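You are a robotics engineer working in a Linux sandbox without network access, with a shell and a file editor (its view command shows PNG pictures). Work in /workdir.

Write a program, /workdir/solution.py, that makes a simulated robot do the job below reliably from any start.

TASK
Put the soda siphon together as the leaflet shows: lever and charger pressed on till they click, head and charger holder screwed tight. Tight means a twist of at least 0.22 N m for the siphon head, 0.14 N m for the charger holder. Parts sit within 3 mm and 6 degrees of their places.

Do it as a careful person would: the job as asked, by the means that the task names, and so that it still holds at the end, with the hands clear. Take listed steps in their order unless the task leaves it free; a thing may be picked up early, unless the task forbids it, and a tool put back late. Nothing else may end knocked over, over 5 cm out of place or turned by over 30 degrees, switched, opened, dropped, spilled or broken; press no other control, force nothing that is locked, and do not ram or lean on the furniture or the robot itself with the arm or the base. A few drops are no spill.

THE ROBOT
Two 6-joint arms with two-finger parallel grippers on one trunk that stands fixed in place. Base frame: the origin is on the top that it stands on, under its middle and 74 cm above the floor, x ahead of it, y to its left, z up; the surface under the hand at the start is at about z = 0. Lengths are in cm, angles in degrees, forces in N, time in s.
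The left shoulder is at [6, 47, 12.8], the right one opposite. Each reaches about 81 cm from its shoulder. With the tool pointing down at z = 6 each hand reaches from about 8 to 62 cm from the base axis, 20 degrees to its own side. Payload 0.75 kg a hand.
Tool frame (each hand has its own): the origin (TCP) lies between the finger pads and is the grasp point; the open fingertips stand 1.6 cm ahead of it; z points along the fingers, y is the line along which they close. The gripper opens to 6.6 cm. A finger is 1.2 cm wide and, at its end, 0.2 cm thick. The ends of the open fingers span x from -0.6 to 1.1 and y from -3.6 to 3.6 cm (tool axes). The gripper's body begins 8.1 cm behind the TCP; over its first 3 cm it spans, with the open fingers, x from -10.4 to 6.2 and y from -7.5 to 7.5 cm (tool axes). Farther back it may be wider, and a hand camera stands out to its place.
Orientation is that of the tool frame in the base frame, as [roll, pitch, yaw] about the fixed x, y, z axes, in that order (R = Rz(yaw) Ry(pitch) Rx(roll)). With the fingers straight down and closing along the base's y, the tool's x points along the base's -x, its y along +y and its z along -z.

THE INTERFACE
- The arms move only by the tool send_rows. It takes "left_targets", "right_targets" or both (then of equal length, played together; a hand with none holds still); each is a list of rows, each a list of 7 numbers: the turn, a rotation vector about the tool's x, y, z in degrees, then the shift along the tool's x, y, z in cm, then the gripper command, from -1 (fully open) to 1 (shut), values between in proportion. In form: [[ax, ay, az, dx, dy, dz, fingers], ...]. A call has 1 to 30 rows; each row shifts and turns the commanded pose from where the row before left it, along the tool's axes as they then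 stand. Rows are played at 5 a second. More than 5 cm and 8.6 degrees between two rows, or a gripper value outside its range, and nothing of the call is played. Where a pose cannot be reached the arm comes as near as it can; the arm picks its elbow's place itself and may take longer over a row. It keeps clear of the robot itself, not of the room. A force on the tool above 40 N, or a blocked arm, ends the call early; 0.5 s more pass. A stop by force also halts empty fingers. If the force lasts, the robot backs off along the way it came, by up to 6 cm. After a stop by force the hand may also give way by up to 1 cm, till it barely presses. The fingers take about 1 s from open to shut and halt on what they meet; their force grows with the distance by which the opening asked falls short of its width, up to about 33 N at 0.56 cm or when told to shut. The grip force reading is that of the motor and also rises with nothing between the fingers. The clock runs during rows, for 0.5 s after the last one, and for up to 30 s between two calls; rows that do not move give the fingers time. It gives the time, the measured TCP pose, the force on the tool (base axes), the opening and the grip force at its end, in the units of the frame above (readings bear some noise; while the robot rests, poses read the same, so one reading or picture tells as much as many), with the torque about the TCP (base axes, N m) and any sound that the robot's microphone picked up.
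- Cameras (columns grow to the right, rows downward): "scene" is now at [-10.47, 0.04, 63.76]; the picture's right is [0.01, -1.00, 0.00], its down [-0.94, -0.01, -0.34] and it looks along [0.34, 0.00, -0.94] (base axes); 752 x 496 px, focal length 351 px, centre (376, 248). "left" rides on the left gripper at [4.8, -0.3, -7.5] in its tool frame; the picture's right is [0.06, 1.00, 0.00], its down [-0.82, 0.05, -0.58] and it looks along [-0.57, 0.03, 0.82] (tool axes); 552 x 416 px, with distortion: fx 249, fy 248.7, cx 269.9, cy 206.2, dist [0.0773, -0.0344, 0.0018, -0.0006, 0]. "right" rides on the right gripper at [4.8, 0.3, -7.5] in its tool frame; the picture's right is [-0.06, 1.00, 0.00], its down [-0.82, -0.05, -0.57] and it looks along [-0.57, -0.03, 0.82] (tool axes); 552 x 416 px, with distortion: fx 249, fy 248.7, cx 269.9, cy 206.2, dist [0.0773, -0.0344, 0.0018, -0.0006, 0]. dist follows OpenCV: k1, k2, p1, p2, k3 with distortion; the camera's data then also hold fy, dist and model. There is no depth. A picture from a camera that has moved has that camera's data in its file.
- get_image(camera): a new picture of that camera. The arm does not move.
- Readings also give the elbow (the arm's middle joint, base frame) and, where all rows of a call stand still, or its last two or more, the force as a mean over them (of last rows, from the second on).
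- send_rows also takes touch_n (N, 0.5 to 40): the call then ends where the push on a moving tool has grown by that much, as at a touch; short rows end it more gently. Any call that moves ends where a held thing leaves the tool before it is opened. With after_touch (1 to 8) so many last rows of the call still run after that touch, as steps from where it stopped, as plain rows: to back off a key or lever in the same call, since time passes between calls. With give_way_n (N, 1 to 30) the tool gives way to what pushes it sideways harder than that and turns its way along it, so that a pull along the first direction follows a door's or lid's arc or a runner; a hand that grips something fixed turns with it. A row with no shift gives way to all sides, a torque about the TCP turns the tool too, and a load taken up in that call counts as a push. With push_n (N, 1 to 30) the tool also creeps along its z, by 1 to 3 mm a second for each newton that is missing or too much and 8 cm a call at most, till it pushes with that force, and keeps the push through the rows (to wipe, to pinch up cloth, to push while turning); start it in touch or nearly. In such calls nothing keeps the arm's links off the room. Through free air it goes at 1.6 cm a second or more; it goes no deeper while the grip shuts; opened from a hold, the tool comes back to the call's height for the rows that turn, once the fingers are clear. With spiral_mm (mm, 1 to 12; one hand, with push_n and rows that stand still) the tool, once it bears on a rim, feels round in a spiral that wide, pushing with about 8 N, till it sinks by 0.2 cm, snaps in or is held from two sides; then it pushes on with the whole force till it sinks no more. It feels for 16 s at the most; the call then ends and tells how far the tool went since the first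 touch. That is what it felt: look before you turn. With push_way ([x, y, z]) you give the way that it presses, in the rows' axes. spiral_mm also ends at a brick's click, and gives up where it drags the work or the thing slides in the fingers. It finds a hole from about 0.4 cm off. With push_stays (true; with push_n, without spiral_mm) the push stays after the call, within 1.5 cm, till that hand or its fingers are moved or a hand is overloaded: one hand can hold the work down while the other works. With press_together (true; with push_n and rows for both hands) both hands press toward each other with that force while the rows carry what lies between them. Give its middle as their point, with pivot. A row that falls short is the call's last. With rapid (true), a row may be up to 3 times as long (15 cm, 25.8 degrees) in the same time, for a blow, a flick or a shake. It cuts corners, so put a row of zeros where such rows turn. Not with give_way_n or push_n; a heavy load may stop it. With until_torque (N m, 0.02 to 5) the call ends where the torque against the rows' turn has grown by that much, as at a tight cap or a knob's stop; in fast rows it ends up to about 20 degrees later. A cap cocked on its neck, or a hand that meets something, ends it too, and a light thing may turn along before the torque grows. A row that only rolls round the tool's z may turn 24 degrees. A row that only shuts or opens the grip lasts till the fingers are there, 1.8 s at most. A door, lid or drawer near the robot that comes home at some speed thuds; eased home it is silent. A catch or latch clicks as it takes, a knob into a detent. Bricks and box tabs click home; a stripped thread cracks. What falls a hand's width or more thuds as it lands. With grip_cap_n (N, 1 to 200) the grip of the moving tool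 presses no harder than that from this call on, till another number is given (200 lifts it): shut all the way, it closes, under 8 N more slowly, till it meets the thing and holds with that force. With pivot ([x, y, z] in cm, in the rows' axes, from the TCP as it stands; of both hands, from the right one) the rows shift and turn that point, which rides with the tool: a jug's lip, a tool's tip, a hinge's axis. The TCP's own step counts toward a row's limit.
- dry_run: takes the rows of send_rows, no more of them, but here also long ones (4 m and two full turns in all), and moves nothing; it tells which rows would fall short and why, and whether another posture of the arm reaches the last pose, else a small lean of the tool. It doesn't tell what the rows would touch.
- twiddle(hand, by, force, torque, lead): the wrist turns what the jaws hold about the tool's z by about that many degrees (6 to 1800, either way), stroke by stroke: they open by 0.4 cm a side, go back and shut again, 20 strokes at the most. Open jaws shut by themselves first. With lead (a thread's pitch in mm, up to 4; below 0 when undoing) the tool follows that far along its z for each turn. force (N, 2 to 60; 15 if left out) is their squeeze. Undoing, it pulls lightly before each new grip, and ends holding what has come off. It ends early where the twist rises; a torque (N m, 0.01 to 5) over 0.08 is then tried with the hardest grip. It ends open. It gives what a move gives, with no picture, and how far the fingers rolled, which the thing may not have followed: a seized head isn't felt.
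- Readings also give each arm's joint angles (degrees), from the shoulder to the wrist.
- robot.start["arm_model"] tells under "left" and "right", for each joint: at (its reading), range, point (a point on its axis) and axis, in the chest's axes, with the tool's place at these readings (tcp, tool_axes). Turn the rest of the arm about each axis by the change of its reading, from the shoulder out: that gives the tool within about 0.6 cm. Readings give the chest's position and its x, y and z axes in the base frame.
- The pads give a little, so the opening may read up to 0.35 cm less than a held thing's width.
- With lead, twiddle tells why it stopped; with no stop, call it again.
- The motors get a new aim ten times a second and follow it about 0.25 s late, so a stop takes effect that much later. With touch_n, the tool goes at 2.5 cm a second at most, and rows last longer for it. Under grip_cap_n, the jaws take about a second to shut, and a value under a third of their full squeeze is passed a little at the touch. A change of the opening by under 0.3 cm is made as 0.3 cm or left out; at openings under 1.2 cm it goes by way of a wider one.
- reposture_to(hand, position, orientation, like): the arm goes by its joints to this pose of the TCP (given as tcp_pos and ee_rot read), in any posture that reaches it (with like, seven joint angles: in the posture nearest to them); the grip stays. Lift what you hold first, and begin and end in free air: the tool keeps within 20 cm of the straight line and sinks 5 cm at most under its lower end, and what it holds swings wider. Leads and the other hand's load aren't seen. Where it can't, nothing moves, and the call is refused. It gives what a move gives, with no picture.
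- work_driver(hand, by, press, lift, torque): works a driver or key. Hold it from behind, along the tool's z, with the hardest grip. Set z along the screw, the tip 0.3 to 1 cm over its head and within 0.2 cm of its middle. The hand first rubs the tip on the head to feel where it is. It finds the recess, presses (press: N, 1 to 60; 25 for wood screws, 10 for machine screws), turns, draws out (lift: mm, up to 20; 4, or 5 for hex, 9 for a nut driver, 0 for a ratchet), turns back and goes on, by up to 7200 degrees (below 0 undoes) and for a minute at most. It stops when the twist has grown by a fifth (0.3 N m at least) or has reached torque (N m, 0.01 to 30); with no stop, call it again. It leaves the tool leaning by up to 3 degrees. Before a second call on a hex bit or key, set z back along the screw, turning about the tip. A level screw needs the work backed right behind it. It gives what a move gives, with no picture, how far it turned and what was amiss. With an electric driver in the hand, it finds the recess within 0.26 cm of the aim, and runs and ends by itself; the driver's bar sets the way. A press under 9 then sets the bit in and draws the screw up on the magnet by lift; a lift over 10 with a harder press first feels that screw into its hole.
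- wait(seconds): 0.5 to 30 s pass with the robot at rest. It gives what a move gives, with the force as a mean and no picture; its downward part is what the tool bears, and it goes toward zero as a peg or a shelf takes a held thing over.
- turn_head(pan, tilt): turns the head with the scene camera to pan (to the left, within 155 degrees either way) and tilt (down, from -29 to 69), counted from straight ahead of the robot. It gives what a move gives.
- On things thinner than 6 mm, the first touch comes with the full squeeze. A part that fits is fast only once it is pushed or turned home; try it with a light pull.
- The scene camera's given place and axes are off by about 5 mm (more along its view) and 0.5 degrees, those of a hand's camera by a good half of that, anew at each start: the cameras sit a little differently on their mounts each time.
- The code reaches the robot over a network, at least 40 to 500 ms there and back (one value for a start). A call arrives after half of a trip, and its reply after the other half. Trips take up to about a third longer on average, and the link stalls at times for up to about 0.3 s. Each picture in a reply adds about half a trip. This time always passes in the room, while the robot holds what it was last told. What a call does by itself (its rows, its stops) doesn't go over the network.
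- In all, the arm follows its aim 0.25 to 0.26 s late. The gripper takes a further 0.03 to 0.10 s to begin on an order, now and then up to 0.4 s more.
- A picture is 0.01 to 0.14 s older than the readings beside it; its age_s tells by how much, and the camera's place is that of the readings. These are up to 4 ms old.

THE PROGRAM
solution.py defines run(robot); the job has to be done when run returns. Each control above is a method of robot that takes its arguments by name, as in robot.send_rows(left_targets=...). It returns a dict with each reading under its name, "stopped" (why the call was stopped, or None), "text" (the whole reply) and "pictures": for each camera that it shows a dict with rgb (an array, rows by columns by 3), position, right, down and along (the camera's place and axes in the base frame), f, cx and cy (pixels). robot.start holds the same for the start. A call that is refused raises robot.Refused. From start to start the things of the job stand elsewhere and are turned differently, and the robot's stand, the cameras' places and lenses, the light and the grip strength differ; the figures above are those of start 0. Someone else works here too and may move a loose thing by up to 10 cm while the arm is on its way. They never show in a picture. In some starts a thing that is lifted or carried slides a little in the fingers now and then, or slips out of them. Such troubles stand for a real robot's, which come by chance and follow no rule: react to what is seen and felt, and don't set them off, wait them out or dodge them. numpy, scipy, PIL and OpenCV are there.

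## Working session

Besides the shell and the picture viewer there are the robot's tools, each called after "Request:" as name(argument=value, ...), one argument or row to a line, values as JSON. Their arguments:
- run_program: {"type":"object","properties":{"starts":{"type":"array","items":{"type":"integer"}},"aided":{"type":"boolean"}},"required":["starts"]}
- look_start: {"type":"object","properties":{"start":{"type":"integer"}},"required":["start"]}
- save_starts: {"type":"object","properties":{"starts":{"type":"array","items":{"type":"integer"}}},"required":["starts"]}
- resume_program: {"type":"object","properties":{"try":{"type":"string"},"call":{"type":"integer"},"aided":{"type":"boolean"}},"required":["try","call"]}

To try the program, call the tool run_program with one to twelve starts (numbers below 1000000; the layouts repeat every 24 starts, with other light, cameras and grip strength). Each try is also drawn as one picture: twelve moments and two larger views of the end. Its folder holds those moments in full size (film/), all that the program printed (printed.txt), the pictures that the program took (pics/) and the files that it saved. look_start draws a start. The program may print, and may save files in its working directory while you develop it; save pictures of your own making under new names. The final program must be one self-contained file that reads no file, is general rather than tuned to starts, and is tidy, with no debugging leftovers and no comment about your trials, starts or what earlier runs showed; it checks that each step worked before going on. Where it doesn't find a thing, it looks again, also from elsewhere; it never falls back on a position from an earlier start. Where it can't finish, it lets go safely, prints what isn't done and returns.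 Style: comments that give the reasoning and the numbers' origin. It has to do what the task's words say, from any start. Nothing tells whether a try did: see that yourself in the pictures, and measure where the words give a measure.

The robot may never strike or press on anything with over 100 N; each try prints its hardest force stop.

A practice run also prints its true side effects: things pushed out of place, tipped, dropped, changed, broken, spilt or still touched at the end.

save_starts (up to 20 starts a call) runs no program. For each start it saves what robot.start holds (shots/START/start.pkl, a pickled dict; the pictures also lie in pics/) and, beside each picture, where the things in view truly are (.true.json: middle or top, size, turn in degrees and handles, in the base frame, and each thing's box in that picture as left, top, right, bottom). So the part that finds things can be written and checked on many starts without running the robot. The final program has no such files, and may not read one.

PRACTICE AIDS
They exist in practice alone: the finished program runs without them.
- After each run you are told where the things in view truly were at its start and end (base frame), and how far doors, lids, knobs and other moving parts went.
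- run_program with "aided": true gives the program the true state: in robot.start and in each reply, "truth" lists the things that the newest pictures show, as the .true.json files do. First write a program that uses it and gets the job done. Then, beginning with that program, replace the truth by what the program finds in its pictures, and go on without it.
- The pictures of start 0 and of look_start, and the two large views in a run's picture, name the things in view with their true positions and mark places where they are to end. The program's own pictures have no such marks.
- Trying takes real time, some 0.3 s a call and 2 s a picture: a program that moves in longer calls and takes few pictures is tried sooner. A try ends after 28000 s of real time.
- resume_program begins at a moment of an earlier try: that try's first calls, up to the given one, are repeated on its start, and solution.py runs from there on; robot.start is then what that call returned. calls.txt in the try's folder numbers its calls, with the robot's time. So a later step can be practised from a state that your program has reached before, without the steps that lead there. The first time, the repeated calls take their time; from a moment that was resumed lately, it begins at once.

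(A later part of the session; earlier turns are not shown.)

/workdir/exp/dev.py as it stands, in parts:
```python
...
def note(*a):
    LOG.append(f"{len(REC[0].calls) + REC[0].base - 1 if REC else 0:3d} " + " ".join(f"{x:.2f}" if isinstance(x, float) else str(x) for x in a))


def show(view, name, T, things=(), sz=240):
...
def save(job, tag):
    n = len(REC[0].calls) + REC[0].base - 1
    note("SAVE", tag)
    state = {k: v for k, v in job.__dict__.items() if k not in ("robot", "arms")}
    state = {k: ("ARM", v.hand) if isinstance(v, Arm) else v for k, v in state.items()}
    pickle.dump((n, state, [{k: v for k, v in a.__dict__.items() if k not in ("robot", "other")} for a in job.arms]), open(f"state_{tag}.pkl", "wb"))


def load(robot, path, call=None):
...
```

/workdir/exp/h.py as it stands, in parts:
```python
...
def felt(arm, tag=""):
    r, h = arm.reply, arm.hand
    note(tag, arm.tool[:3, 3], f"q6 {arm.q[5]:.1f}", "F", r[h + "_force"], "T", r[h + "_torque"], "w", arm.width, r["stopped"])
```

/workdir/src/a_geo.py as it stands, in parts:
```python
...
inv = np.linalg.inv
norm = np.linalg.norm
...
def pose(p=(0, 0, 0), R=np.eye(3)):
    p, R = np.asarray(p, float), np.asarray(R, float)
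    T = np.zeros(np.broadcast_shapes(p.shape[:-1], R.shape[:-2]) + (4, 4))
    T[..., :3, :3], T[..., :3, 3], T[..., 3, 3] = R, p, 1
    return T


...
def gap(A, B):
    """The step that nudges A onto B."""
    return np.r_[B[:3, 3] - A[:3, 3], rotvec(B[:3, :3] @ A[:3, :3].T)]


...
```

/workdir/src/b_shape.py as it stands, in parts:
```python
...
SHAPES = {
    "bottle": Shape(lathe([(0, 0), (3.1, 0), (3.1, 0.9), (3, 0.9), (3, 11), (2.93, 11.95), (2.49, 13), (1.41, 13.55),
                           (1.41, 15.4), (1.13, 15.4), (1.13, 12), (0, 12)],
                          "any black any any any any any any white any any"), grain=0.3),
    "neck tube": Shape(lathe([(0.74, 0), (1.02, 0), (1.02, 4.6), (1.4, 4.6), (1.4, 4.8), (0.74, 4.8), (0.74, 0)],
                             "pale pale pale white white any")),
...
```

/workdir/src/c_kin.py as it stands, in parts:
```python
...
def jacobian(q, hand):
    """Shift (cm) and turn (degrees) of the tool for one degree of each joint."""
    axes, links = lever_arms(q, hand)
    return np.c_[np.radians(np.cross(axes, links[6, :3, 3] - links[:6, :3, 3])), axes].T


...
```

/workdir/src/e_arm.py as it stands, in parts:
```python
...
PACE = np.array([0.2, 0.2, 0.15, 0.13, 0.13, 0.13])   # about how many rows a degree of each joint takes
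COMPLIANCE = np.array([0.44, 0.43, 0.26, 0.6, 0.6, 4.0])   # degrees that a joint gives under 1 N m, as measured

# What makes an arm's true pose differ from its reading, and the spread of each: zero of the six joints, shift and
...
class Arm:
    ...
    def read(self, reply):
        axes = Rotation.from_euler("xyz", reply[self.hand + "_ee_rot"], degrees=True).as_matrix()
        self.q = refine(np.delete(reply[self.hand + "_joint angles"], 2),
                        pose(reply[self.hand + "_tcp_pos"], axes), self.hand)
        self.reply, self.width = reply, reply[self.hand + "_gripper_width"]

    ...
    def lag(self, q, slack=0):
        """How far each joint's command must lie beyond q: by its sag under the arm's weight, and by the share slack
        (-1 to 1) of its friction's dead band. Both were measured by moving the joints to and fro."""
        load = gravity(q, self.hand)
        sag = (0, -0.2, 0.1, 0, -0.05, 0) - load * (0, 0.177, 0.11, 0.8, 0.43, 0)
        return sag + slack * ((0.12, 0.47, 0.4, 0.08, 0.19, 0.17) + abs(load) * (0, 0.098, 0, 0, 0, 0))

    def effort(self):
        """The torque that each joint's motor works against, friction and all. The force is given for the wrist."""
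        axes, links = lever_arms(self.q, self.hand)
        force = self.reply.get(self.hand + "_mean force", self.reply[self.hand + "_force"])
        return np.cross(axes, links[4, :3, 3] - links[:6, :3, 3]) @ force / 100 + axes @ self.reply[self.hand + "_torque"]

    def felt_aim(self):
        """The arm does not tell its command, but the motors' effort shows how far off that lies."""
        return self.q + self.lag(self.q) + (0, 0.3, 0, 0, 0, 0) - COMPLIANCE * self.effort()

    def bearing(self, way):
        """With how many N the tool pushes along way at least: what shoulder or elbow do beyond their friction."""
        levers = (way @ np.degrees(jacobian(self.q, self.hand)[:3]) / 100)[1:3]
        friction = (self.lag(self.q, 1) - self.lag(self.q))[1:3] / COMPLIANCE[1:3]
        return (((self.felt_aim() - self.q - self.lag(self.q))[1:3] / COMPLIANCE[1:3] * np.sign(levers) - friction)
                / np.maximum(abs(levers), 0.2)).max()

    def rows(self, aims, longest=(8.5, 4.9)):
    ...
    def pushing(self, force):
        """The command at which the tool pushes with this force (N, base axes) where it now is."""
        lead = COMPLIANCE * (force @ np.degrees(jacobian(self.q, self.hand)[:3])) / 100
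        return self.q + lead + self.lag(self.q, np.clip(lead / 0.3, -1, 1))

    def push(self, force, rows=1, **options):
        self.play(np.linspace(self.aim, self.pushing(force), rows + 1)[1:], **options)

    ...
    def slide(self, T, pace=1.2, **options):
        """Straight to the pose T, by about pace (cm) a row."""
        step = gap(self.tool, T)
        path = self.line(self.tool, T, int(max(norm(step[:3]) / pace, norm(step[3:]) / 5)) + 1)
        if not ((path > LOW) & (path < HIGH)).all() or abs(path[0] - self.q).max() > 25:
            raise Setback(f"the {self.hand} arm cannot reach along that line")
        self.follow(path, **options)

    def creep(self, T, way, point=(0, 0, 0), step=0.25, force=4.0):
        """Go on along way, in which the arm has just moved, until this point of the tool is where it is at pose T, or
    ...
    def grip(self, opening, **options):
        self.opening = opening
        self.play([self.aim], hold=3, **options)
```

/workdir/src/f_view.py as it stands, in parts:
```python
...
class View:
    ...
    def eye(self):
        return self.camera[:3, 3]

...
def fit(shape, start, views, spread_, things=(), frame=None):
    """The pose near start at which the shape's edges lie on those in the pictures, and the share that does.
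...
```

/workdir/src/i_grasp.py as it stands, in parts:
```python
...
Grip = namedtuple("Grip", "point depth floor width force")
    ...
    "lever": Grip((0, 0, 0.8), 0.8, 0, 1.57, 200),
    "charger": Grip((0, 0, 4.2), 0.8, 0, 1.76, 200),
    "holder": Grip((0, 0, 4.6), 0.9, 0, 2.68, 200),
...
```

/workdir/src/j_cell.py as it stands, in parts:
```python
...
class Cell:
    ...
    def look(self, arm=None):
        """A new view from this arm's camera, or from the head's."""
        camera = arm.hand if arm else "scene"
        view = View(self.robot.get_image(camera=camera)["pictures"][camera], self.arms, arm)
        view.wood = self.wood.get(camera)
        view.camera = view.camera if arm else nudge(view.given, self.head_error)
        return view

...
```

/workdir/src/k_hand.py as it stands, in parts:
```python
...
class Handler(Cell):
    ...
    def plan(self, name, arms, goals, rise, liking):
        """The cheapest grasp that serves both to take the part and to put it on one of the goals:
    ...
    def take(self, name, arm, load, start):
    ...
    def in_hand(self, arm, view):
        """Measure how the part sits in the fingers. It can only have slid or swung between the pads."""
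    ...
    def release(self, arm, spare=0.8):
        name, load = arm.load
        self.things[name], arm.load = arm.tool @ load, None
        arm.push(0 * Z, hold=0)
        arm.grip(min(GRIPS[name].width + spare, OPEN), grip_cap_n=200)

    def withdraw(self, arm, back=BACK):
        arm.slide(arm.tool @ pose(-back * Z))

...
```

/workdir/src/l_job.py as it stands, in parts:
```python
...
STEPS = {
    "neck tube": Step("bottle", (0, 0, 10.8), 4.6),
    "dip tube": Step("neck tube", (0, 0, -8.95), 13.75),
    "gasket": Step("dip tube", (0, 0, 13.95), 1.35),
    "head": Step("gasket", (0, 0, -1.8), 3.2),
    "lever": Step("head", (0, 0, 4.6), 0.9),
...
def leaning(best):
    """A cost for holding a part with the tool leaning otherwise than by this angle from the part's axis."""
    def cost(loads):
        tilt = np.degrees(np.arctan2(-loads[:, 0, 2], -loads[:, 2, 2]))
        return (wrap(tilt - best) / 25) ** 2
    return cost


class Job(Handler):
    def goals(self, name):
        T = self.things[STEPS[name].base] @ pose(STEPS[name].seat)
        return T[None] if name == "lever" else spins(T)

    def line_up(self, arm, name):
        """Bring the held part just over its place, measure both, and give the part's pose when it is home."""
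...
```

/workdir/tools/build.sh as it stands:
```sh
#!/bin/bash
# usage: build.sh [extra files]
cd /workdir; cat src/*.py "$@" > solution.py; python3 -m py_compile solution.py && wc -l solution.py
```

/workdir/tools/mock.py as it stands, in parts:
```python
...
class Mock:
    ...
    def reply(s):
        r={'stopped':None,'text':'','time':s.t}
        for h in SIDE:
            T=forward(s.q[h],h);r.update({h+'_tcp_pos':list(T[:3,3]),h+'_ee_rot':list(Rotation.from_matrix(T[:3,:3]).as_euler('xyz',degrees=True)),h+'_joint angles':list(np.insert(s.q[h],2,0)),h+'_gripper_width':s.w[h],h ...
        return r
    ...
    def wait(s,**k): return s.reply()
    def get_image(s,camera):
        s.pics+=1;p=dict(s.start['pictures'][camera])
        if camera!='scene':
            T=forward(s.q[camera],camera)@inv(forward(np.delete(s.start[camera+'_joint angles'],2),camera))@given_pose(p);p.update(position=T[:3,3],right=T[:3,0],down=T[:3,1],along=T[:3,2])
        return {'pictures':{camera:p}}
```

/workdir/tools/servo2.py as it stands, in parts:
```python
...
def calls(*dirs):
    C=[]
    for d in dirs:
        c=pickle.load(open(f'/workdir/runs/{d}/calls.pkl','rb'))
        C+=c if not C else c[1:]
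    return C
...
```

View /workdir/runs/023_start5/shown0.png

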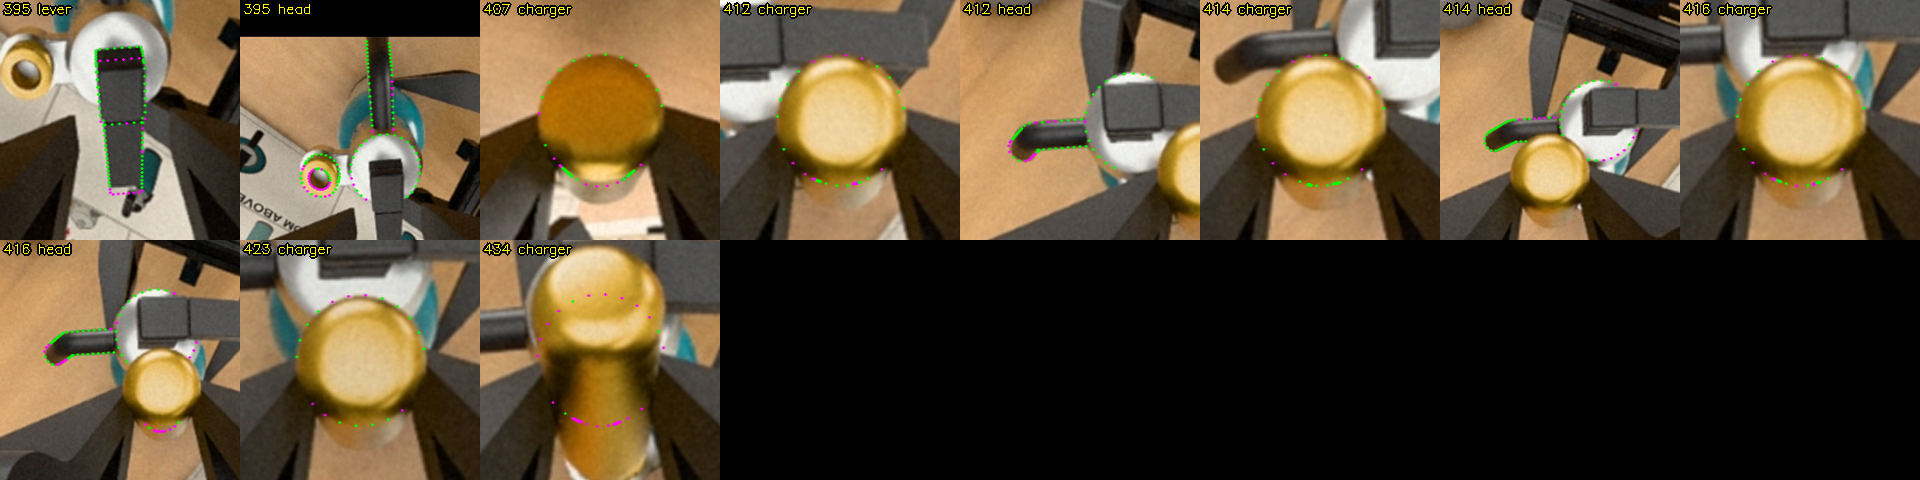

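```bash
cd /workdir && python3 - <<'E'
import pickle,numpy as np
np.set_printoptions(precision=2,suppress=True,linewidth=200)
C=pickle.load(open('runs/023_start5/calls.pkl','rb'))
for k,c in enumerate(C[:5]):
    r=c[2]
    if 'right_tcp_pos' in r: print(391+k,c[0],np.array(c[1].get('right_targets',[])),r['right_tcp_pos'],r['right_ee_rot'],r['right_force'],r['right_torque'],r.get('heard'),r['right_gripper_width'],r['left_tcp_pos'],r['left_force'])
print()
C=pickle.load(open('runs/022_start5/calls.pkl','rb'))
for k,c in enumerate(C[-14:]):
    r=c[2]
    if 'right_tcp_pos' in r: print(c[0],np.array(c[1].get('right_targets',[[0]]))[0],r['right_tcp_pos'],r['right_ee_rot'],r['right_force'],r['right_torque'],r.get('heard'),r['left_tcp_pos'],r['left_force'])
E
cat shots/5/pics/000_scene.true.json | head -c 1500; ls runs/023_start5/film
```

```text
391 start [] [21.21, -5.17, 20.22] [-176.7, 4.1, -133.9] [-1.4, -2.7, 26.0] [-0.11, 0.14, -0.03] snap 1.5 [21.37, -5.5, 7.96] [1.4, 0.0, 2.6]
392 send_rows [[-1.61 -3.24  0.34 -0.07 -0.18 -2.59  1.  ]
 [-1.61 -3.24  0.34 -0.08 -0.18 -2.61  1.  ]] [21.15, -5.26, 20.89] [-177.2, 4.9, -133.9] [2.5, 6.7, -2.3] [-0.09, -0.06, -0.01] pop 1.5 [21.36, -5.51, 7.97] [-0.4, 1.7, 3.6]
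393 send_rows [[ 0.    0.   -0.    0.    0.    0.    0.28]
 [ 0.    0.   -0.    0.    0.    0.    0.28]
 [ 0.    0.   -0.    0.    0.    0.    0.28]
 [ 0.    0.   -0.    0.    0.    0.    0.28]] [21.1, -5.27, 21.01] [-177.4, 4.9, -133.9] [2.9, 9.3, -0.4] [0.07, -0.13, -0.02] None 2.38 [21.35, -5.52, 7.97] [2.1, 0.8, 3.8]
394 send_rows [[-0.25 -0.18  0.12 -0.09  0.03 -0.86  0.28]
 [ 0.03  0.07  0.17 -0.07 -0.06 -1.32  0.28]
 [-0.01  0.01  0.18 -0.07 -0.07 -1.38  0.28]
 [-0.01  0.01  0.08 -0.03 -0.03 -0.62  0.28]
 [ 0.   -0.    0.    0.    0.   -0.    0.28]
 [ 0.   -0.    0.    0.    0.   -0.    0.28]] [20.97, -5.49, 25.54] [-177.8, 5.4, -134.5] [-1.8, -5.4, -8.3] [0.31, -0.18, -0.04] None 2.38 [21.35, -5.52, 7.97] [0.8, 0.8, 1.9]

send_rows [ 0.    0.   -0.    0.04  0.03  0.25  1.  ] [21.23, -5.18, 20.48] [-176.1, 3.4, -133.9] [1.9, 10.5, 5.1] [-0.35, 0.04, -0.11] None [21.36, -5.53, 7.97] [0.1, 1.0, 3.4]
send_rows [ 0.    0.   -0.    0.05  0.03  0.24  1.  ] [21.21, -5.18, 20.34] [-176.2, 3.6, -133.9] [3.6, 12.2, 10.8] [-0.32, 0.27, -0.02] None [21.36, -5.52, 7.97] [0.3, 2.0, 3.4]
send_rows [-0.   -0.   -0.    0.06  0.02  0.25  1.  ] [21.21, -5.21, 20.34] [-176.4, 4.0, -133.9] [4.7, 14.4, 13.5] [-0.3, 0.3, 0.0] None [21.37, -5.52, 7.96] [0.5, 1.8, 2.1]
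send_rows [-0.   -0.   -0.    0.05  0.03  0.25  1.  ] [21.2, -5.23, 20.34] [-176.5, 4.2, -133.8] [4.6, 14.0, 14.5] [-0.33, 0.25, -0.02] None [21.37, -5.52, 7.96] [0.0, 0.9, 2.7]
send_rows [ 0.42  1.34 -0.13 -0.    0.06  0.94  1.  ] [21.21, -5.22, 20.34] [-176.6, 4.3, -133.9] [-2.6, -7.0, 8.4] [0.26, -0.01, 0.01] None [21.37, -5.52, 7.96] [0.1, 1.7, 2.4]
send_rows [ 0.09  0.48 -0.05  0.07  0.03  0.38  1.  ] [21.21, -5.22, 20.34] [-176.6, 4.3, -133.9] [1.2, 0.1, 14.6] [0.06, 0.22, -0.03] None [21.37, -5.52, 7.96] [0.1, 1.0, 2.0]
send_rows [ 0.24  0.54 -0.04  0.05  0.02  0.38  1.  ] [21.21, -5.21, 20.33] [-176.7, 4.3, -133.9] [-1.0, -0.8, 19.4] [-0.06, 0.18, -0.04] None [21.37, -5.52, 7.95] [0.5, 0.9, 2.6]
send_rows [ 0.13  0.51 -0.03  0.03  0.04  0.39  1.  ] [21.22, -5.21, 20.32] [-176.7, 4.3, -133.9] [-0.2, -3.9, 19.7] [0.05, 0.14, -0.02] None [21.37, -5.52, 7.95] [1.2, 1.4, 3.0]
send_rows [ 0.23  0.52 -0.04  0.04  0.02  0.39  1.  ] [21.22, -5.21, 20.31] [-176.7, 4.2, -133.9] [1.3, -0.9, 23.9] [-0.02, 0.3, 0.0] None [21.37, -5.52, 7.95] [0.6, 1.0, 2.8]
send_rows [ 0.21  0.57 -0.03  0.04  0.02  0.39  1.  ] [21.21, -5.18, 20.24] [-176.7, 4.1, -133.9] [-0.6, -3.5, 26.0] [-0.12, 0.13, -0.01] snap [21.36, -5.53, 7.95] [0.9, -0.5, 2.2]
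send_rows [ 0.19  0.61 -0.04  0.03  0.06  0.45  1.  ] [21.22, -5.19, 20.23] [-176.8, 4.1, -133.9] [1.6, 4.3, 35.4] [-0.37, 0.44, -0.04] None [21.36, -5.53, 7.95] [0.8, -0.9, 2.5]
send_rows [ 0.2   0.53 -0.03  0.04  0.01  0.38  1.  ] [21.22, -5.19, 20.23] [-176.8, 4.1, -134.0] [2.1, 4.8, 39.1] [-0.5, 0.64, -0.07] None [21.36, -5.53, 7.94] [0.9, 0.3, 2.7]
send_rows [0.22 0.52 0.   0.04 0.02 0.38 1.  ] [21.2, -5.17, 20.23] [-176.7, 4.1, -133.9] [-0.8, -2.8, -0.8] [0.25, 0.04, 0.02] pop [21.36, -5.54, 7.95] [-0.2, 0.6, 2.5]
{"time_s": 0.0, "things": [{"name": "soda siphon bottle", "centre": [16.9, 3.2, 7.7], "size": [6.3, 6.3, 15.4], "yaw": -120.0, "tilt": 0, "foot_top_z": [0.0, 15.4], "box": [314, 208, 357, 272]}, {"name": "neck tube", "centre": [3.2, 24.8, 2.4], "size": [2.8, 2.6, 4.8], "yaw": 27.0, "tilt": 0, "foot_top_z": [0.0, 4.8], "box": [195, 329, 221, 349]}, {"name": "dip tube", "centre": [14.2, 25.0, 8.2], "size": [2.8, 2.8, 15.3], "yaw": -98.0, "tilt": 0, "foot_top_z": [0.6, 15.9], "box": [171, 239, 215, 278]}, {"name": "gasket", "centre": [3.6, 19.0, 0.4], "size": [2.8, 2.6, 0.8], "yaw": -81.0, "tilt": 0, "foot_top_z": [0.0, 0.8], "box": [241, 328, 259, 346]}, {"name": "siphon head", "centre": [12.6, -17.3, 2.8], "size": [6.6, 7.9, 5.5], "yaw": -172.0, "tilt": 0, "foot_top_z": [0.0, 5.5], "box": [432, 241, 480, 278]}, {"name": "siphon lever", "centre": [4.9, -31.0, 0.9], "size": [1.6, 6.1, 1.7], "yaw": 4.0, "tilt": 0, "foot_top_z": [0.0, 1.7], "box": [522, 293, 561, 308]}, {"name": "soda charger", "centre": [8.3, -7.4, 0.9], "size": [1.8, 1.8, 6.5], "yaw": 52.0, "tilt": 90, "foot_top_z": [0.0, 1.8], "box": [386, 284, 421, 308]}, {"name": "charger holder", "centre": [-2.5, -22.6, 1.4], "size": [2.7, 2.7, 7.0], "yaw": 94.0, "tilt": 90, "foot_top_z": [0.0, 2.7], "box":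 [481, 337, 528, 361]}, {"name": "leaflet", "centre": [38.1, -4.0, 13.3], "size": [42.0, 19.3, 26.5], "yaw": -87.0, "tilt": 0, "foot_top_z": [0.0, 26.5], "box": [222, 7, 496, 212]}, {"name": "drying block", "centre": [14.200_713s.png
01_713s.png
02_752s.png
03_752s.png
04_752s.png
05_792s.png
06_792s.png
07_834s.png
08_834s.png
09_834s.png
10_849s.png
11_849s.png
```

View /workdir/runs/023_start5/film.png

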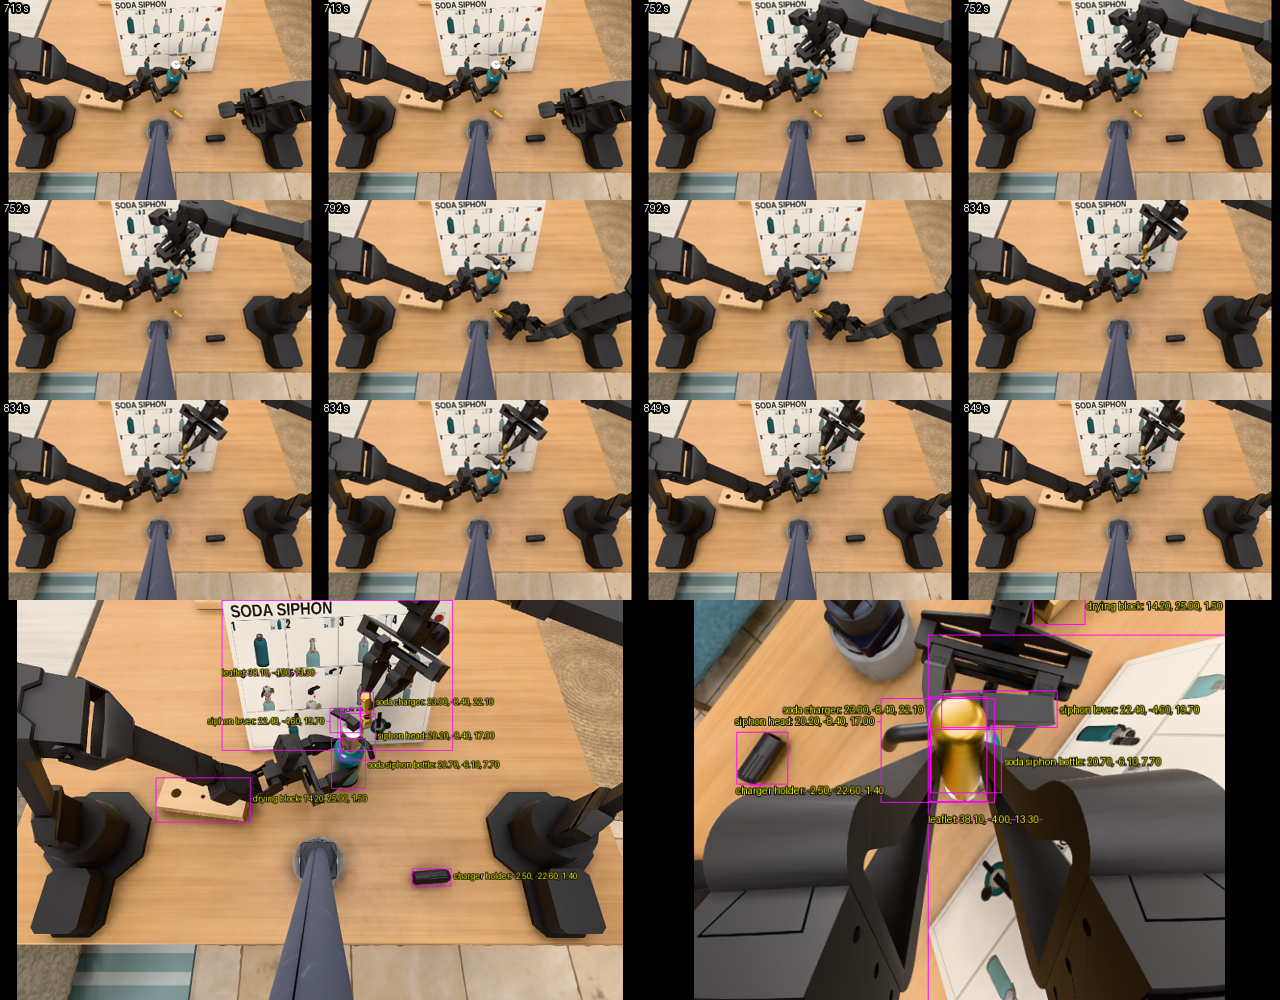

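```bash
cd /workdir && python3 - <<'E'
import re
s=open('src/e_arm.py').read()
s=s.replace('''COMPLIANCE = np.array([0.44, 0.43, 0.26, 0.6, 0.6, 4.0])   # degrees that a joint gives under 1 N m, as measured
''','''COMPLIANCE = np.array([0.44, 0.43, 0.26, 0.6, 0.6, 4.0])   # degrees that a command leads for 1 N m read, as measured
LOADED = 0.62   # beyond its friction, a joint needs only this share of that lead
''')
s=s.replace('''    def felt_aim(self):
        """The arm does not tell its command, but the motors' effort shows how far off that lies."""
        return self.q + self.lag(self.q) + (0, 0.3, 0, 0, 0, 0) - COMPLIANCE * self.effort()

    def bearing(self, way):
        """With how many N the tool pushes along way at least: what shoulder or elbow do beyond their friction."""
        levers = (way @ np.degrees(jacobian(self.q, self.hand)[:3]) / 100)[1:3]
        friction = (self.lag(self.q, 1) - self.lag(self.q))[1:3] / COMPLIANCE[1:3]
        return (((self.felt_aim() - self.q - self.lag(self.q))[1:3] / COMPLIANCE[1:3] * np.sign(levers) - friction)
                / np.maximum(abs(levers), 0.2)).max()
''','''    def strain(self):
        """That effort as a lead of the command, and the most that friction alone accounts for."""
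        return (0, 0.3, 0, 0, 0, 0) - COMPLIANCE * self.effort(), self.lag(self.q, 1) - self.lag(self.q)

    def felt_aim(self):
        """The arm does not tell its command, but the motors' effort shows how far off that lies."""
        lead, band = self.strain()
        return self.q + self.lag(self.q) + LOADED * lead + (1 - LOADED) * np.clip(lead, -1.3 * band, 1.3 * band)

    def bearing(self, way):
        """With how many N the tool pushes along way at least: what shoulder or elbow do beyond their friction."""
        levers, (lead, band) = way @ np.degrees(jacobian(self.q, self.hand)[:3]) / 100, self.strain()
        return ((lead * np.sign(levers) - band) / COMPLIANCE / np.maximum(abs(levers), 0.2))[1:3].max()
''')
s=s.replace("lead = COMPLIANCE * (force @ np.degrees(jacobian(self.q, self.hand)[:3])) / 100\n        return self.q + lead + self.lag(self.q, np.clip(lead / 0.3, -1, 1))","lead = LOADED * COMPLIANCE * (force @ np.degrees(jacobian(self.q, self.hand)[:3])) / 100\n        return self.q + lead + self.lag(self.q, np.clip(lead / 0.2, -1, 1))")
open('src/e_arm.py','w').write(s)
s=open('src/i_grasp.py').read()
s=s.replace('"charger": Grip((0, 0, 4.2), 0.8','"charger": Grip((0, 0, 3.5), 0.8')
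open('src/i_grasp.py','w').write(s)
E
cat >> exp/h.py <<'E'


def press(arm, most=30):
    for f in np.arange(4, most, 2.0):
        arm.push(-f * Z)
        felt(arm, f"push {f} {arm.bearing(-Z):.1f}")
        if arm.reply.get("heard") or norm(arm.reply[arm.hand + "_force"]) > 35:
            break
    arm.push(-2 * Z, rows=6)
    felt(arm, f"eased {arm.bearing(-Z):.1f}")
E
cat > exp/m7.py <<'E'


def main(robot):
    job = load(robot, "/workdir/runs/022_start5/state_on.pkl")
    left, arm = job.arms
    name = "lever"
    press(arm)
    job.release(arm)
    job.withdraw(arm, 4)
    view = job.look(arm)
    T, share = fit(SHAPES[name], job.things[name], [view], (0.1, 0.1, 0.2, 2, 2, 2))
    H, share2 = fit(SHAPES["head"], job.things["head"], [view], (0.1, 0.1, 0.1, 0.1, 0.1, 2), [(name, T)])
    note("end", share, share2, gap(np.eye(4), inv(H) @ T))
    show(view, name, T)
    show(view, "head", H, [(name, T)])
    job.things[name], job.things["head"] = T, H
    job.fitted.append(name)
    save(job, "lever")
    name = "charger"
    cost, arm, ld, start = job.plan(name, [arm], job.goals(name), STEPS[name].entry + 2.5, lambda L: 4 * leaning(-75)(L))
    note("plan", name, cost, start, ld[:3, 2])
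    job.take(name, arm, ld, start)
    goal = job.line_up(arm, name)
    save(job, "over")
    tool = goal @ inv(arm.load[1])
    left_ = arm.creep(pose(-0.6 * Z) @ tool, -Z, arm.load[1][:3, 3])
    note("left", left_, (arm.tool @ arm.load[1])[:3, 3], job.things["head"][:3, 3])
    job.in_hand(arm, job.look(arm))
    save(job, "on")
E
tools/build.sh exp/dev.py exp/h.py exp/m7.py
```

```text
1594 solution.py
```

Request:
resume_program(
  try="022_start5",
  call=385,
)

```text
start 5: the program ran to its end; ended at 803 s after 27 calls; force stops 0; side effects: siphon bottle is still touched; siphon charger is still touched; picture: runs/024_start5/film.png
truly, at the start (base frame, cm): soda siphon bottle middle [16.9, 3.2, 7.7], turned -120.0 degrees; neck tube middle [3.2, 24.8, 2.4], turned 27.0 degrees; dip tube middle [14.2, 25.0, 8.2], turned -98.0 degrees; gasket middle [3.6, 19.0, 0.4], turned -81.0 degrees; siphon head middle [12.6, -17.3, 2.8], turned -172.0 degrees; siphon lever middle [4.9, -31.0, 0.9], turned 4.0 degrees; soda charger middle [8.3, -7.4, 0.9], turned 52.0 degrees; charger holder middle [-2.5, -22.6, 1.4], turned 94.0 degrees; leaflet middle [38.1, -4.0, 13.3], turned -87.0 degrees; drying block middle [14.2, 25.0, 1.5], turned -98.0 degrees; leaflet middle [60.1, 1.0, 13.3], turned 90.0 degrees
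truly, at the end (base frame, cm): soda siphon bottle middle [20.8, -6.1, 7.7], turned 165.0 degrees; siphon head middle [20.2, -8.3, 17.0], turned -47.0 degrees; siphon lever middle [22.4, -4.5, 19.7], turned -47.0 degrees; soda charger middle [25.2, -7.4, 24.5], turned -55.0 degrees; charger holder middle [-2.5, -22.6, 1.4], turned 94.0 degrees; leaflet middle [38.1, -4.0, 13.3], turned -87.0 degrees; drying block middle [14.2, 25.0, 1.5], turned -98.0 degrees
Traceback (most recent call last):
  File "solution.py", line 1516, in run
    main(robot)
    ~~~~^^^^^^^
  File "solution.py", line 1588, in main
    goal = job.line_up(arm, name)
  File "solution.py", line 1400, in line_up
    raise Setback(f"the {step.base} is not where it was")
<run_path>.Setback: the head is not where it was
```

```bash
cd /workdir && cat runs/024_start5/log.txt | head -40
```

```text
386 push 4.0 6.8 [21.43 -5.98 20.69] q6 26.3 F [1.3, -0.2, 10.2] T [-0.05, 0.25, 0.01] w 1.50 None
387 push 6.0 8.2 [21.42 -5.98 20.7 ] q6 26.3 F [0.2, -1.5, 11.0] T [0.25, -0.01, 0.02] w 1.50 None
388 push 8.0 13.7 [21.44 -5.95 20.69] q6 26.3 F [2.7, 9.0, 21.7] T [-0.4, 0.27, -0.01] w 1.50 None
389 push 10.0 12.5 [21.44 -5.94 20.69] q6 26.2 F [1.9, 3.4, 19.5] T [-0.2, 0.3, 0.01] w 1.50 None
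390 push 12.0 17.5 [21.44 -5.92 20.65] q6 26.2 F [3.9, 9.8, 25.3] T [-0.36, 0.38, -0.06] w 1.50 None
391 push 14.0 16.4 [21.44 -5.92 20.65] q6 26.3 F [1.5, 2.6, 23.2] T [-0.2, 0.25, -0.03] w 1.50 None
392 TEXT ['heard: snap'] ['heard']
392 push 16.0 17.4 [21.46 -5.9  20.58] q6 26.3 F [1.7, 3.7, 24.4] T [-0.26, 0.23, -0.06] w 1.50 None
393 eased 4.2 [21.44 -5.93 20.58] q6 26.3 F [-2.0, -8.0, 2.4] T [0.16, -0.03, -0.01] w 1.50 None
395 TEXT ['heard: pop'] ['heard']
397 end 0.72 0.75 [-0.01 -0.02  4.85 -1.86 -0.18 -0.02]
397 SAVE lever
397 plan charger 4.76 [103.5    1.79 127.57 -43.3   36.33  77.26] [ 0.87 -0.   -0.5 ]
399 confirm charger 0.84 [ 0.04  0.03  0.07 -0.    0.   -0.23]
401 confirm charger 0.82 [-0.02 -0.02  0.03 -0.    0.    0.3 ]
403    creep [ 0.16  0.21 -0.39] 0.09 [-0.11 -0.11  0.17] 0.39
404    creep [-0.01  0.12 -0.09] 0.00 [-0.07 -0.08  0.18] 0.09
405    creep [ 0.01  0.02 -0.02] 0.00 [-0.08 -0.15  0.35] 0.35
406 grip charger 1.63 33.00
408 in hand charger 0.76 [ 0.09  0.05  0.05  0.04 -0.37  0.35]
412 in hand charger 0.60 [-0.03  0.01  0.   -0.25  0.   -0.28]
412 target head 0.00 [0. 0. 0. 0. 0. 0.]
412 Traceback (most recent call last):
  File "solution.py", line 1516, in run
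    main(robot)
    ~~~~^^^^^^^
  File "solution.py", line 1588, in main
    goal = job.line_up(arm, name)
  File "solution.py", line 1400, in line_up
    raise Setback(f"the {step.base} is not where it was")
<run_path>.Setback: the head is not where it was
```

View /workdir/runs/024_start5/shown0.png

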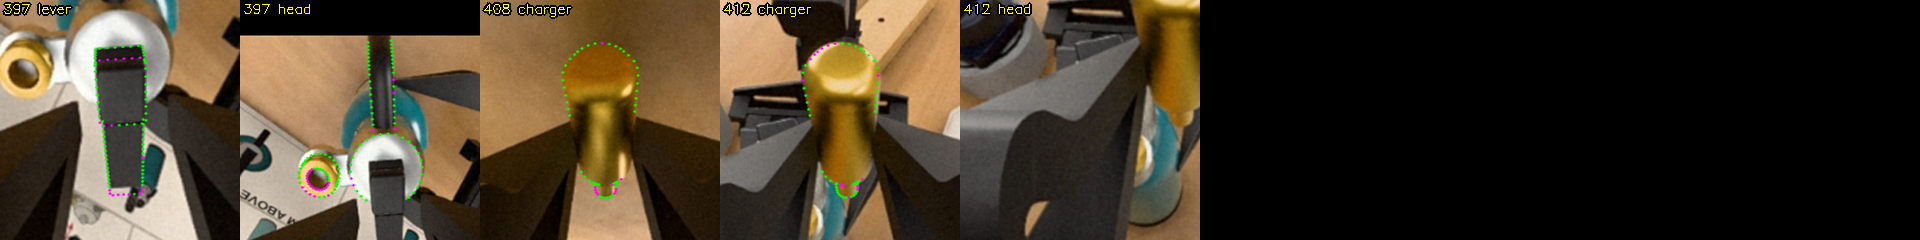

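```bash
cd /workdir && cat > tools/calls.py <<'E'
import pickle,sys,numpy as np
np.set_printoptions(precision=2,suppress=True,linewidth=220)
d,base,a,b,h=sys.argv[1],int(sys.argv[2]),int(sys.argv[3]),int(sys.argv[4]),sys.argv[5]
C=pickle.load(open(f'/workdir/runs/{d}/calls.pkl','rb'))
for k in range(a,b+1):
    c=C[k-base];r=c[2]
    if h+'_tcp_pos' in r:
        rows=np.array(c[1].get(h+'_targets',[[0]*7]))
        print(k,len(rows),rows[:,:6].sum(0),round(rows[-1,6],2),r[h+'_tcp_pos'],r[h+'_ee_rot'],'F',r[h+'_force'],'T',r[h+'_torque'],r.get('heard'),r[h+'_gripper_width'],r['stopped'] and r['stopped'][:60])
    else: print(k,c[0])
E
python3 tools/calls.py 024_start5 385 385 397 right; python3 tools/calls.py 024_start5 385 390 397 left
```

```text
385 1 [0 0 0 0 0 0] 0 [21.2, -5.22, 20.34] [-176.5, 4.2, -133.8] F [4.3, 14.5, 14.1] T [-0.31, 0.27, -0.02] None 1.5 None
386 3 [ 0.25  0.95 -0.09 -0.04  0.04  0.65] 1.0 [21.21, -5.21, 20.34] [-176.5, 4.3, -133.8] F [1.3, -0.2, 10.2] T [-0.05, 0.25, 0.01] None 1.5 None
387 3 [ 0.12  0.28 -0.05  0.06  0.03  0.24] 1.0 [21.2, -5.21, 20.34] [-176.6, 4.3, -133.8] F [0.2, -1.5, 11.0] T [0.25, -0.01, 0.02] None 1.5 None
388 3 [ 0.1   0.33 -0.03  0.03  0.03  0.23] 1.0 [21.21, -5.18, 20.33] [-176.6, 4.4, -133.8] F [2.7, 9.0, 21.7] T [-0.4, 0.27, -0.01] None 1.5 None
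389 3 [ 0.11  0.24 -0.03 -0.    0.03  0.25] 1.0 [21.21, -5.18, 20.33] [-176.6, 4.4, -133.8] F [1.9, 3.4, 19.5] T [-0.2, 0.3, 0.01] None 1.5 None
390 3 [ 0.11  0.29 -0.08  0.02  0.02  0.24] 1.0 [21.21, -5.16, 20.29] [-176.7, 4.5, -133.8] F [3.9, 9.8, 25.3] T [-0.36, 0.38, -0.06] None 1.5 None
391 3 [ 0.09  0.27 -0.03  0.02  0.03  0.27] 1.0 [21.21, -5.16, 20.29] [-176.8, 4.5, -133.9] F [1.5, 2.6, 23.2] T [-0.2, 0.25, -0.03] None 1.5 None
392 3 [0.05 0.35 0.04 0.03 0.02 0.23] 1.0 [21.24, -5.14, 20.22] [-176.7, 4.4, -133.9] F [1.7, 3.7, 24.4] T [-0.26, 0.23, -0.06] snap 1.5 None
393 8 [-1.03 -2.34  0.28 -0.28 -0.09 -1.68] 1.0 [21.22, -5.16, 20.22] [-176.7, 4.3, -133.9] F [-2.0, -8.0, 2.4] T [0.16, -0.03, -0.01] None 1.5 None
394 1 [-0.61 -1.37  0.11  0.   -0.11 -1.15] 1.0 [21.21, -5.15, 20.21] [-176.6, 4.3, -133.9] F [-0.2, -2.1, -2.4] T [0.06, 0.01, 0.03] None 1.5 None
395 4 [-0.  0.  0.  0.  0.  0.] 0.28 [21.1, -5.1, 20.25] [-176.7, 4.3, -133.9] F [-0.1, -1.6, -1.5] T [0.1, 0.07, -0.01] pop 2.38 None
396 6 [ 0.35  0.74  0.42 -0.36  0.02 -3.41] 0.28 [21.04, -5.18, 24.19] [-176.7, 4.2, -134.3] F [-5.2, -15.2, -8.4] T [0.27, -0.2, -0.03] None 2.38 None
397 get_image
390 1 [0 0 0 0 0 0] 0 [21.4, -5.5, 7.95] [161.8, 85.3, 91.6] F [1.3, 2.1, 1.6] T [-0.18, 0.09, 0.0] None 6.09 None
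391 1 [0 0 0 0 0 0] 0 [21.4, -5.5, 7.95] [161.7, 85.3, 91.4] F [0.1, 2.8, 3.4] T [-0.11, 0.11, 0.1] None 6.09 None
392 1 [0 0 0 0 0 0] 0 [21.39, -5.51, 7.95] [161.1, 85.3, 90.8] F [0.6, -0.1, 1.2] T [-0.1, 0.15, 0.17] snap 6.09 None
393 1 [0 0 0 0 0 0] 0 [21.38, -5.52, 7.96] [160.3, 85.3, 90.0] F [0.4, 1.3, 2.6] T [-0.04, 0.16, 0.04] None 6.09 None
394 1 [0 0 0 0 0 0] 0 [21.38, -5.52, 7.96] [160.3, 85.3, 90.0] F [0.7, 2.5, 2.9] T [0.06, 0.17, 0.07] None 6.09 None
395 1 [0 0 0 0 0 0] 0 [21.38, -5.52, 7.96] [159.7, 85.3, 89.4] F [0.1, 0.4, 2.9] T [-0.07, 0.12, 0.01] pop 6.09 None
396 1 [0 0 0 0 0 0] 0 [21.38, -5.53, 7.96] [159.7, 85.3, 89.4] F [0.9, 0.5, 2.2] T [-0.07, 0.06, -0.01] None 6.09 None
397 get_image
```

```bash
cd /workdir && cat >> exp/h.py <<'E'


def truth(job, *names):
    r = job.robot.get_image(camera="right")
    t = r.get("truth", [])
    t = t.get("things", t) if isinstance(t, dict) else t
    note("TRUTH", [(o["name"][-6:], o["centre"], o.get("foot_top_z"), o.get("yaw"), o.get("tilt")) for o in t if any(n in o["name"] for n in names)])
E
cat > exp/m7.py <<'E'


def main(robot):
    job = load(robot, "/workdir/runs/022_start5/state_on.pkl")
    left, arm = job.arms
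    name = "lever"
    truth(job, "lever", "head")
    for f in np.arange(4, 30, 2.0):
        arm.push(-f * Z)
        felt(arm, f"push {f} {arm.bearing(-Z):.1f}")
        if arm.reply.get("heard"):
            break
    truth(job, "lever", "head")
    arm.push(-5 * Z, rows=6)
    felt(arm, f"eased {arm.bearing(-Z):.1f}")
    truth(job, "lever", "head")
    robot.wait(seconds=2)
    ld = arm.load[1]
    T = arm.tool @ ld
    arm.load = None
    arm.grip(2.4)
    felt(arm, "open")
    truth(job, "lever", "head")
    arm.slide(pose(3 * Z) @ T @ inv(ld))
    truth(job, "lever", "head")
    arm.grip(0)
    tool = T @ inv(ld) @ pose(-1.2 * Z)
    note("left", arm.creep(tool, -Z))
    felt(arm, "touch")
    for f in np.arange(4, 24, 2.0):
        arm.push(-f * Z)
        felt(arm, f"push {f} {arm.bearing(-Z):.1f}")
        if arm.reply.get("heard") or norm(arm.reply["right_force"]) > 33:
            break
    truth(job, "lever", "head")
    arm.push(-2 * Z, rows=6)
    arm.slide(pose(3 * Z) @ T @ inv(ld))
    felt(arm, "up")
    truth(job, "lever", "head")
E
tools/build.sh exp/dev.py exp/h.py exp/m7.py
```

```text
1611 solution.py
```

Request:
resume_program(
  try="022_start5",
  call=385,
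  aided=true,
)

```text
start 5: the program ran to its end; ended at 798 s after 33 calls; force stops 0; side effects: siphon bottle is still touched; picture: runs/025_start5/film.png
truly, at the start (base frame, cm): soda siphon bottle middle [16.9, 3.2, 7.7], turned -120.0 degrees; neck tube middle [3.2, 24.8, 2.4], turned 27.0 degrees; dip tube middle [14.2, 25.0, 8.2], turned -98.0 degrees; gasket middle [3.6, 19.0, 0.4], turned -81.0 degrees; siphon head middle [12.6, -17.3, 2.8], turned -172.0 degrees; siphon lever middle [4.9, -31.0, 0.9], turned 4.0 degrees; soda charger middle [8.3, -7.4, 0.9], turned 52.0 degrees; charger holder middle [-2.5, -22.6, 1.4], turned 94.0 degrees; leaflet middle [38.1, -4.0, 13.3], turned -87.0 degrees; drying block middle [14.2, 25.0, 1.5], turned -98.0 degrees; leaflet middle [60.1, 1.0, 13.3], turned 90.0 degrees
truly, at the end (base frame, cm): soda siphon bottle middle [20.8, -6.1, 7.7], turned 165.0 degrees; siphon head middle [20.2, -8.3, 17.0], turned -47.0 degrees; siphon lever middle [22.4, -4.5, 19.7], turned -47.0 degrees; soda charger middle [8.3, -7.4, 0.9], turned 52.0 degrees; charger holder middle [-2.5, -22.6, 1.4], turned 94.0 degrees; leaflet middle [38.1, -4.0, 13.3], turned -87.0 degrees; drying block middle [14.2, 25.0, 1.5], turned -98.0 degrees
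```

```bash
cd /workdir && cat runs/025_start5/log.txt | head -60
```

```text
386 TRUTH [('n head', [20.3, -8.3, 17.0], [14.2, 19.8], -46.0, 0), (' lever', [22.4, -4.6, 19.9], [19.0, 20.8], -47.0, 1)]
387 push 4.0 6.0 [21.43 -6.   20.71] q6 26.3 F [-0.5, 0.2, 11.6] T [-0.11, 0.31, -0.04] w 1.50 None
388 push 6.0 8.2 [21.44 -6.   20.71] q6 26.2 F [-1.5, -2.2, 8.5] T [0.3, -0.05, 0.01] w 1.50 None
389 push 8.0 12.7 [21.44 -5.97 20.7 ] q6 26.2 F [2.0, 6.9, 20.5] T [-0.4, 0.23, -0.05] w 1.50 None
390 push 10.0 12.2 [21.44 -5.97 20.7 ] q6 26.2 F [0.8, 4.0, 20.0] T [-0.21, 0.32, 0.0] w 1.50 None
391 push 12.0 18.5 [21.44 -5.93 20.67] q6 26.2 F [0.9, 2.5, 19.8] T [-0.02, 0.18, -0.01] w 1.50 None
392 push 14.0 16.6 [21.43 -5.94 20.67] q6 26.2 F [0.9, 5.2, 24.5] T [-0.34, 0.3, -0.04] w 1.50 None
393 TEXT ['heard: snap'] ['heard', 'truth']
393 push 16.0 17.4 [21.45 -5.93 20.59] q6 26.3 F [0.6, 1.8, 22.8] T [-0.04, 0.25, -0.02] w 1.50 None
394 TRUTH [('n head', [20.3, -8.3, 17.0], [14.2, 19.8], -46.0, 0), (' lever', [22.4, -4.5, 19.8], [18.8, 20.7], -47.0, 1)]
395 eased 7.4 [21.45 -5.93 20.59] q6 26.2 F [0.7, 1.1, 12.9] T [-0.34, 0.08, -0.03] w 1.50 None
396 TRUTH [('n head', [20.3, -8.3, 17.0], [14.2, 19.8], -47.0, 0), (' lever', [22.4, -4.5, 19.7], [18.9, 20.6], -47.0, 1)]
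398 TEXT ['heard: pop'] ['heard', 'truth']
398 open [21.19 -5.73 20.6 ] q6 26.3 F [1.4, 6.7, 15.6] T [-0.36, 0.32, -0.05] w 2.35 None
399 TRUTH [('n head', [20.3, -8.3, 17.0], [14.2, 19.8], -47.0, 0), (' lever', [22.4, -4.5, 19.7], [18.5, 20.8], -47.0, 5)]
401 TRUTH [('n head', [20.2, -8.3, 17.0], [14.2, 19.8], -47.0, 0), (' lever', [22.4, -4.5, 19.7], [18.5, 20.8], -47.0, 5)]
403    creep [-0.13 -0.07 -1.35] 0.00 [ 0.31 -0.05 -0.17] -1.00
404    creep [-0.03 -0.12 -1.01] 0.00 [ 0.4  -0.09 -0.12] -1.08
405    creep [ 0.01 -0.06 -0.63] 0.00 [ 0.52 -0.13 -0.12] 2.40
406    creep [ 0.03 -0.02 -0.63] 0.17 [ 0.26 -0.02 -0.06] 4.05
407    creep [ 0.04 -0.   -0.6 ] 0.31 [-0.1   0.09 -0.05] 6.23
407 left 0.60
407 touch [21.39 -5.96 22.39] q6 26.2 F [3.8, 14.1, 13.5] T [-0.34, 0.31, -0.02] w 0.00 None
408 push 4.0 6.7 [21.38 -5.96 22.38] q6 26.2 F [-0.4, 0.5, 9.5] T [0.2, -0.01, 0.02] w 0.00 None
409 push 6.0 13.0 [21.37 -5.95 22.37] q6 26.2 F [4.5, 11.1, 21.1] T [-0.39, 0.16, -0.01] w 0.00 None
410 push 8.0 13.2 [21.37 -5.95 22.37] q6 26.2 F [2.5, 8.9, 20.7] T [-0.36, 0.22, -0.04] w 0.00 None
411 push 10.0 14.1 [21.37 -5.95 22.36] q6 26.2 F [1.0, 3.6, 19.7] T [-0.02, 0.26, 0.02] w 0.00 None
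412 push 12.0 18.7 [21.34 -5.93 22.35] q6 26.2 F [1.3, 6.1, 22.1] T [0.1, 0.09, 0.01] w 0.00 None
413 push 14.0 18.3 [21.32 -5.92 22.36] q6 26.2 F [2.3, 6.4, 25.9] T [-0.34, 0.27, -0.04] w 0.00 None
414 TEXT ['heard: snap'] ['heard', 'truth']
414 push 16.0 16.9 [21.37 -5.93 22.32] q6 26.2 F [1.4, 1.4, 23.4] T [-0.15, 0.3, -0.04] w 0.00 None
415 TRUTH [('n head', [20.2, -8.3, 17.0], [14.2, 19.8], -47.0, 0), (' lever', [22.4, -4.5, 19.7], [18.9, 20.6], -47.0, 0)]
417 up [21.42 -5.92 23.36] q6 26.2 F [-3.8, -15.1, -9.0] T [0.34, -0.01, -0.01] w 0.00 None
418 TRUTH [('n head', [20.2, -8.3, 17.0], [14.2, 19.8], -47.0, 0), (' lever', [22.4, -4.5, 19.7], [18.9, 20.6], -47.0, 0)]
```

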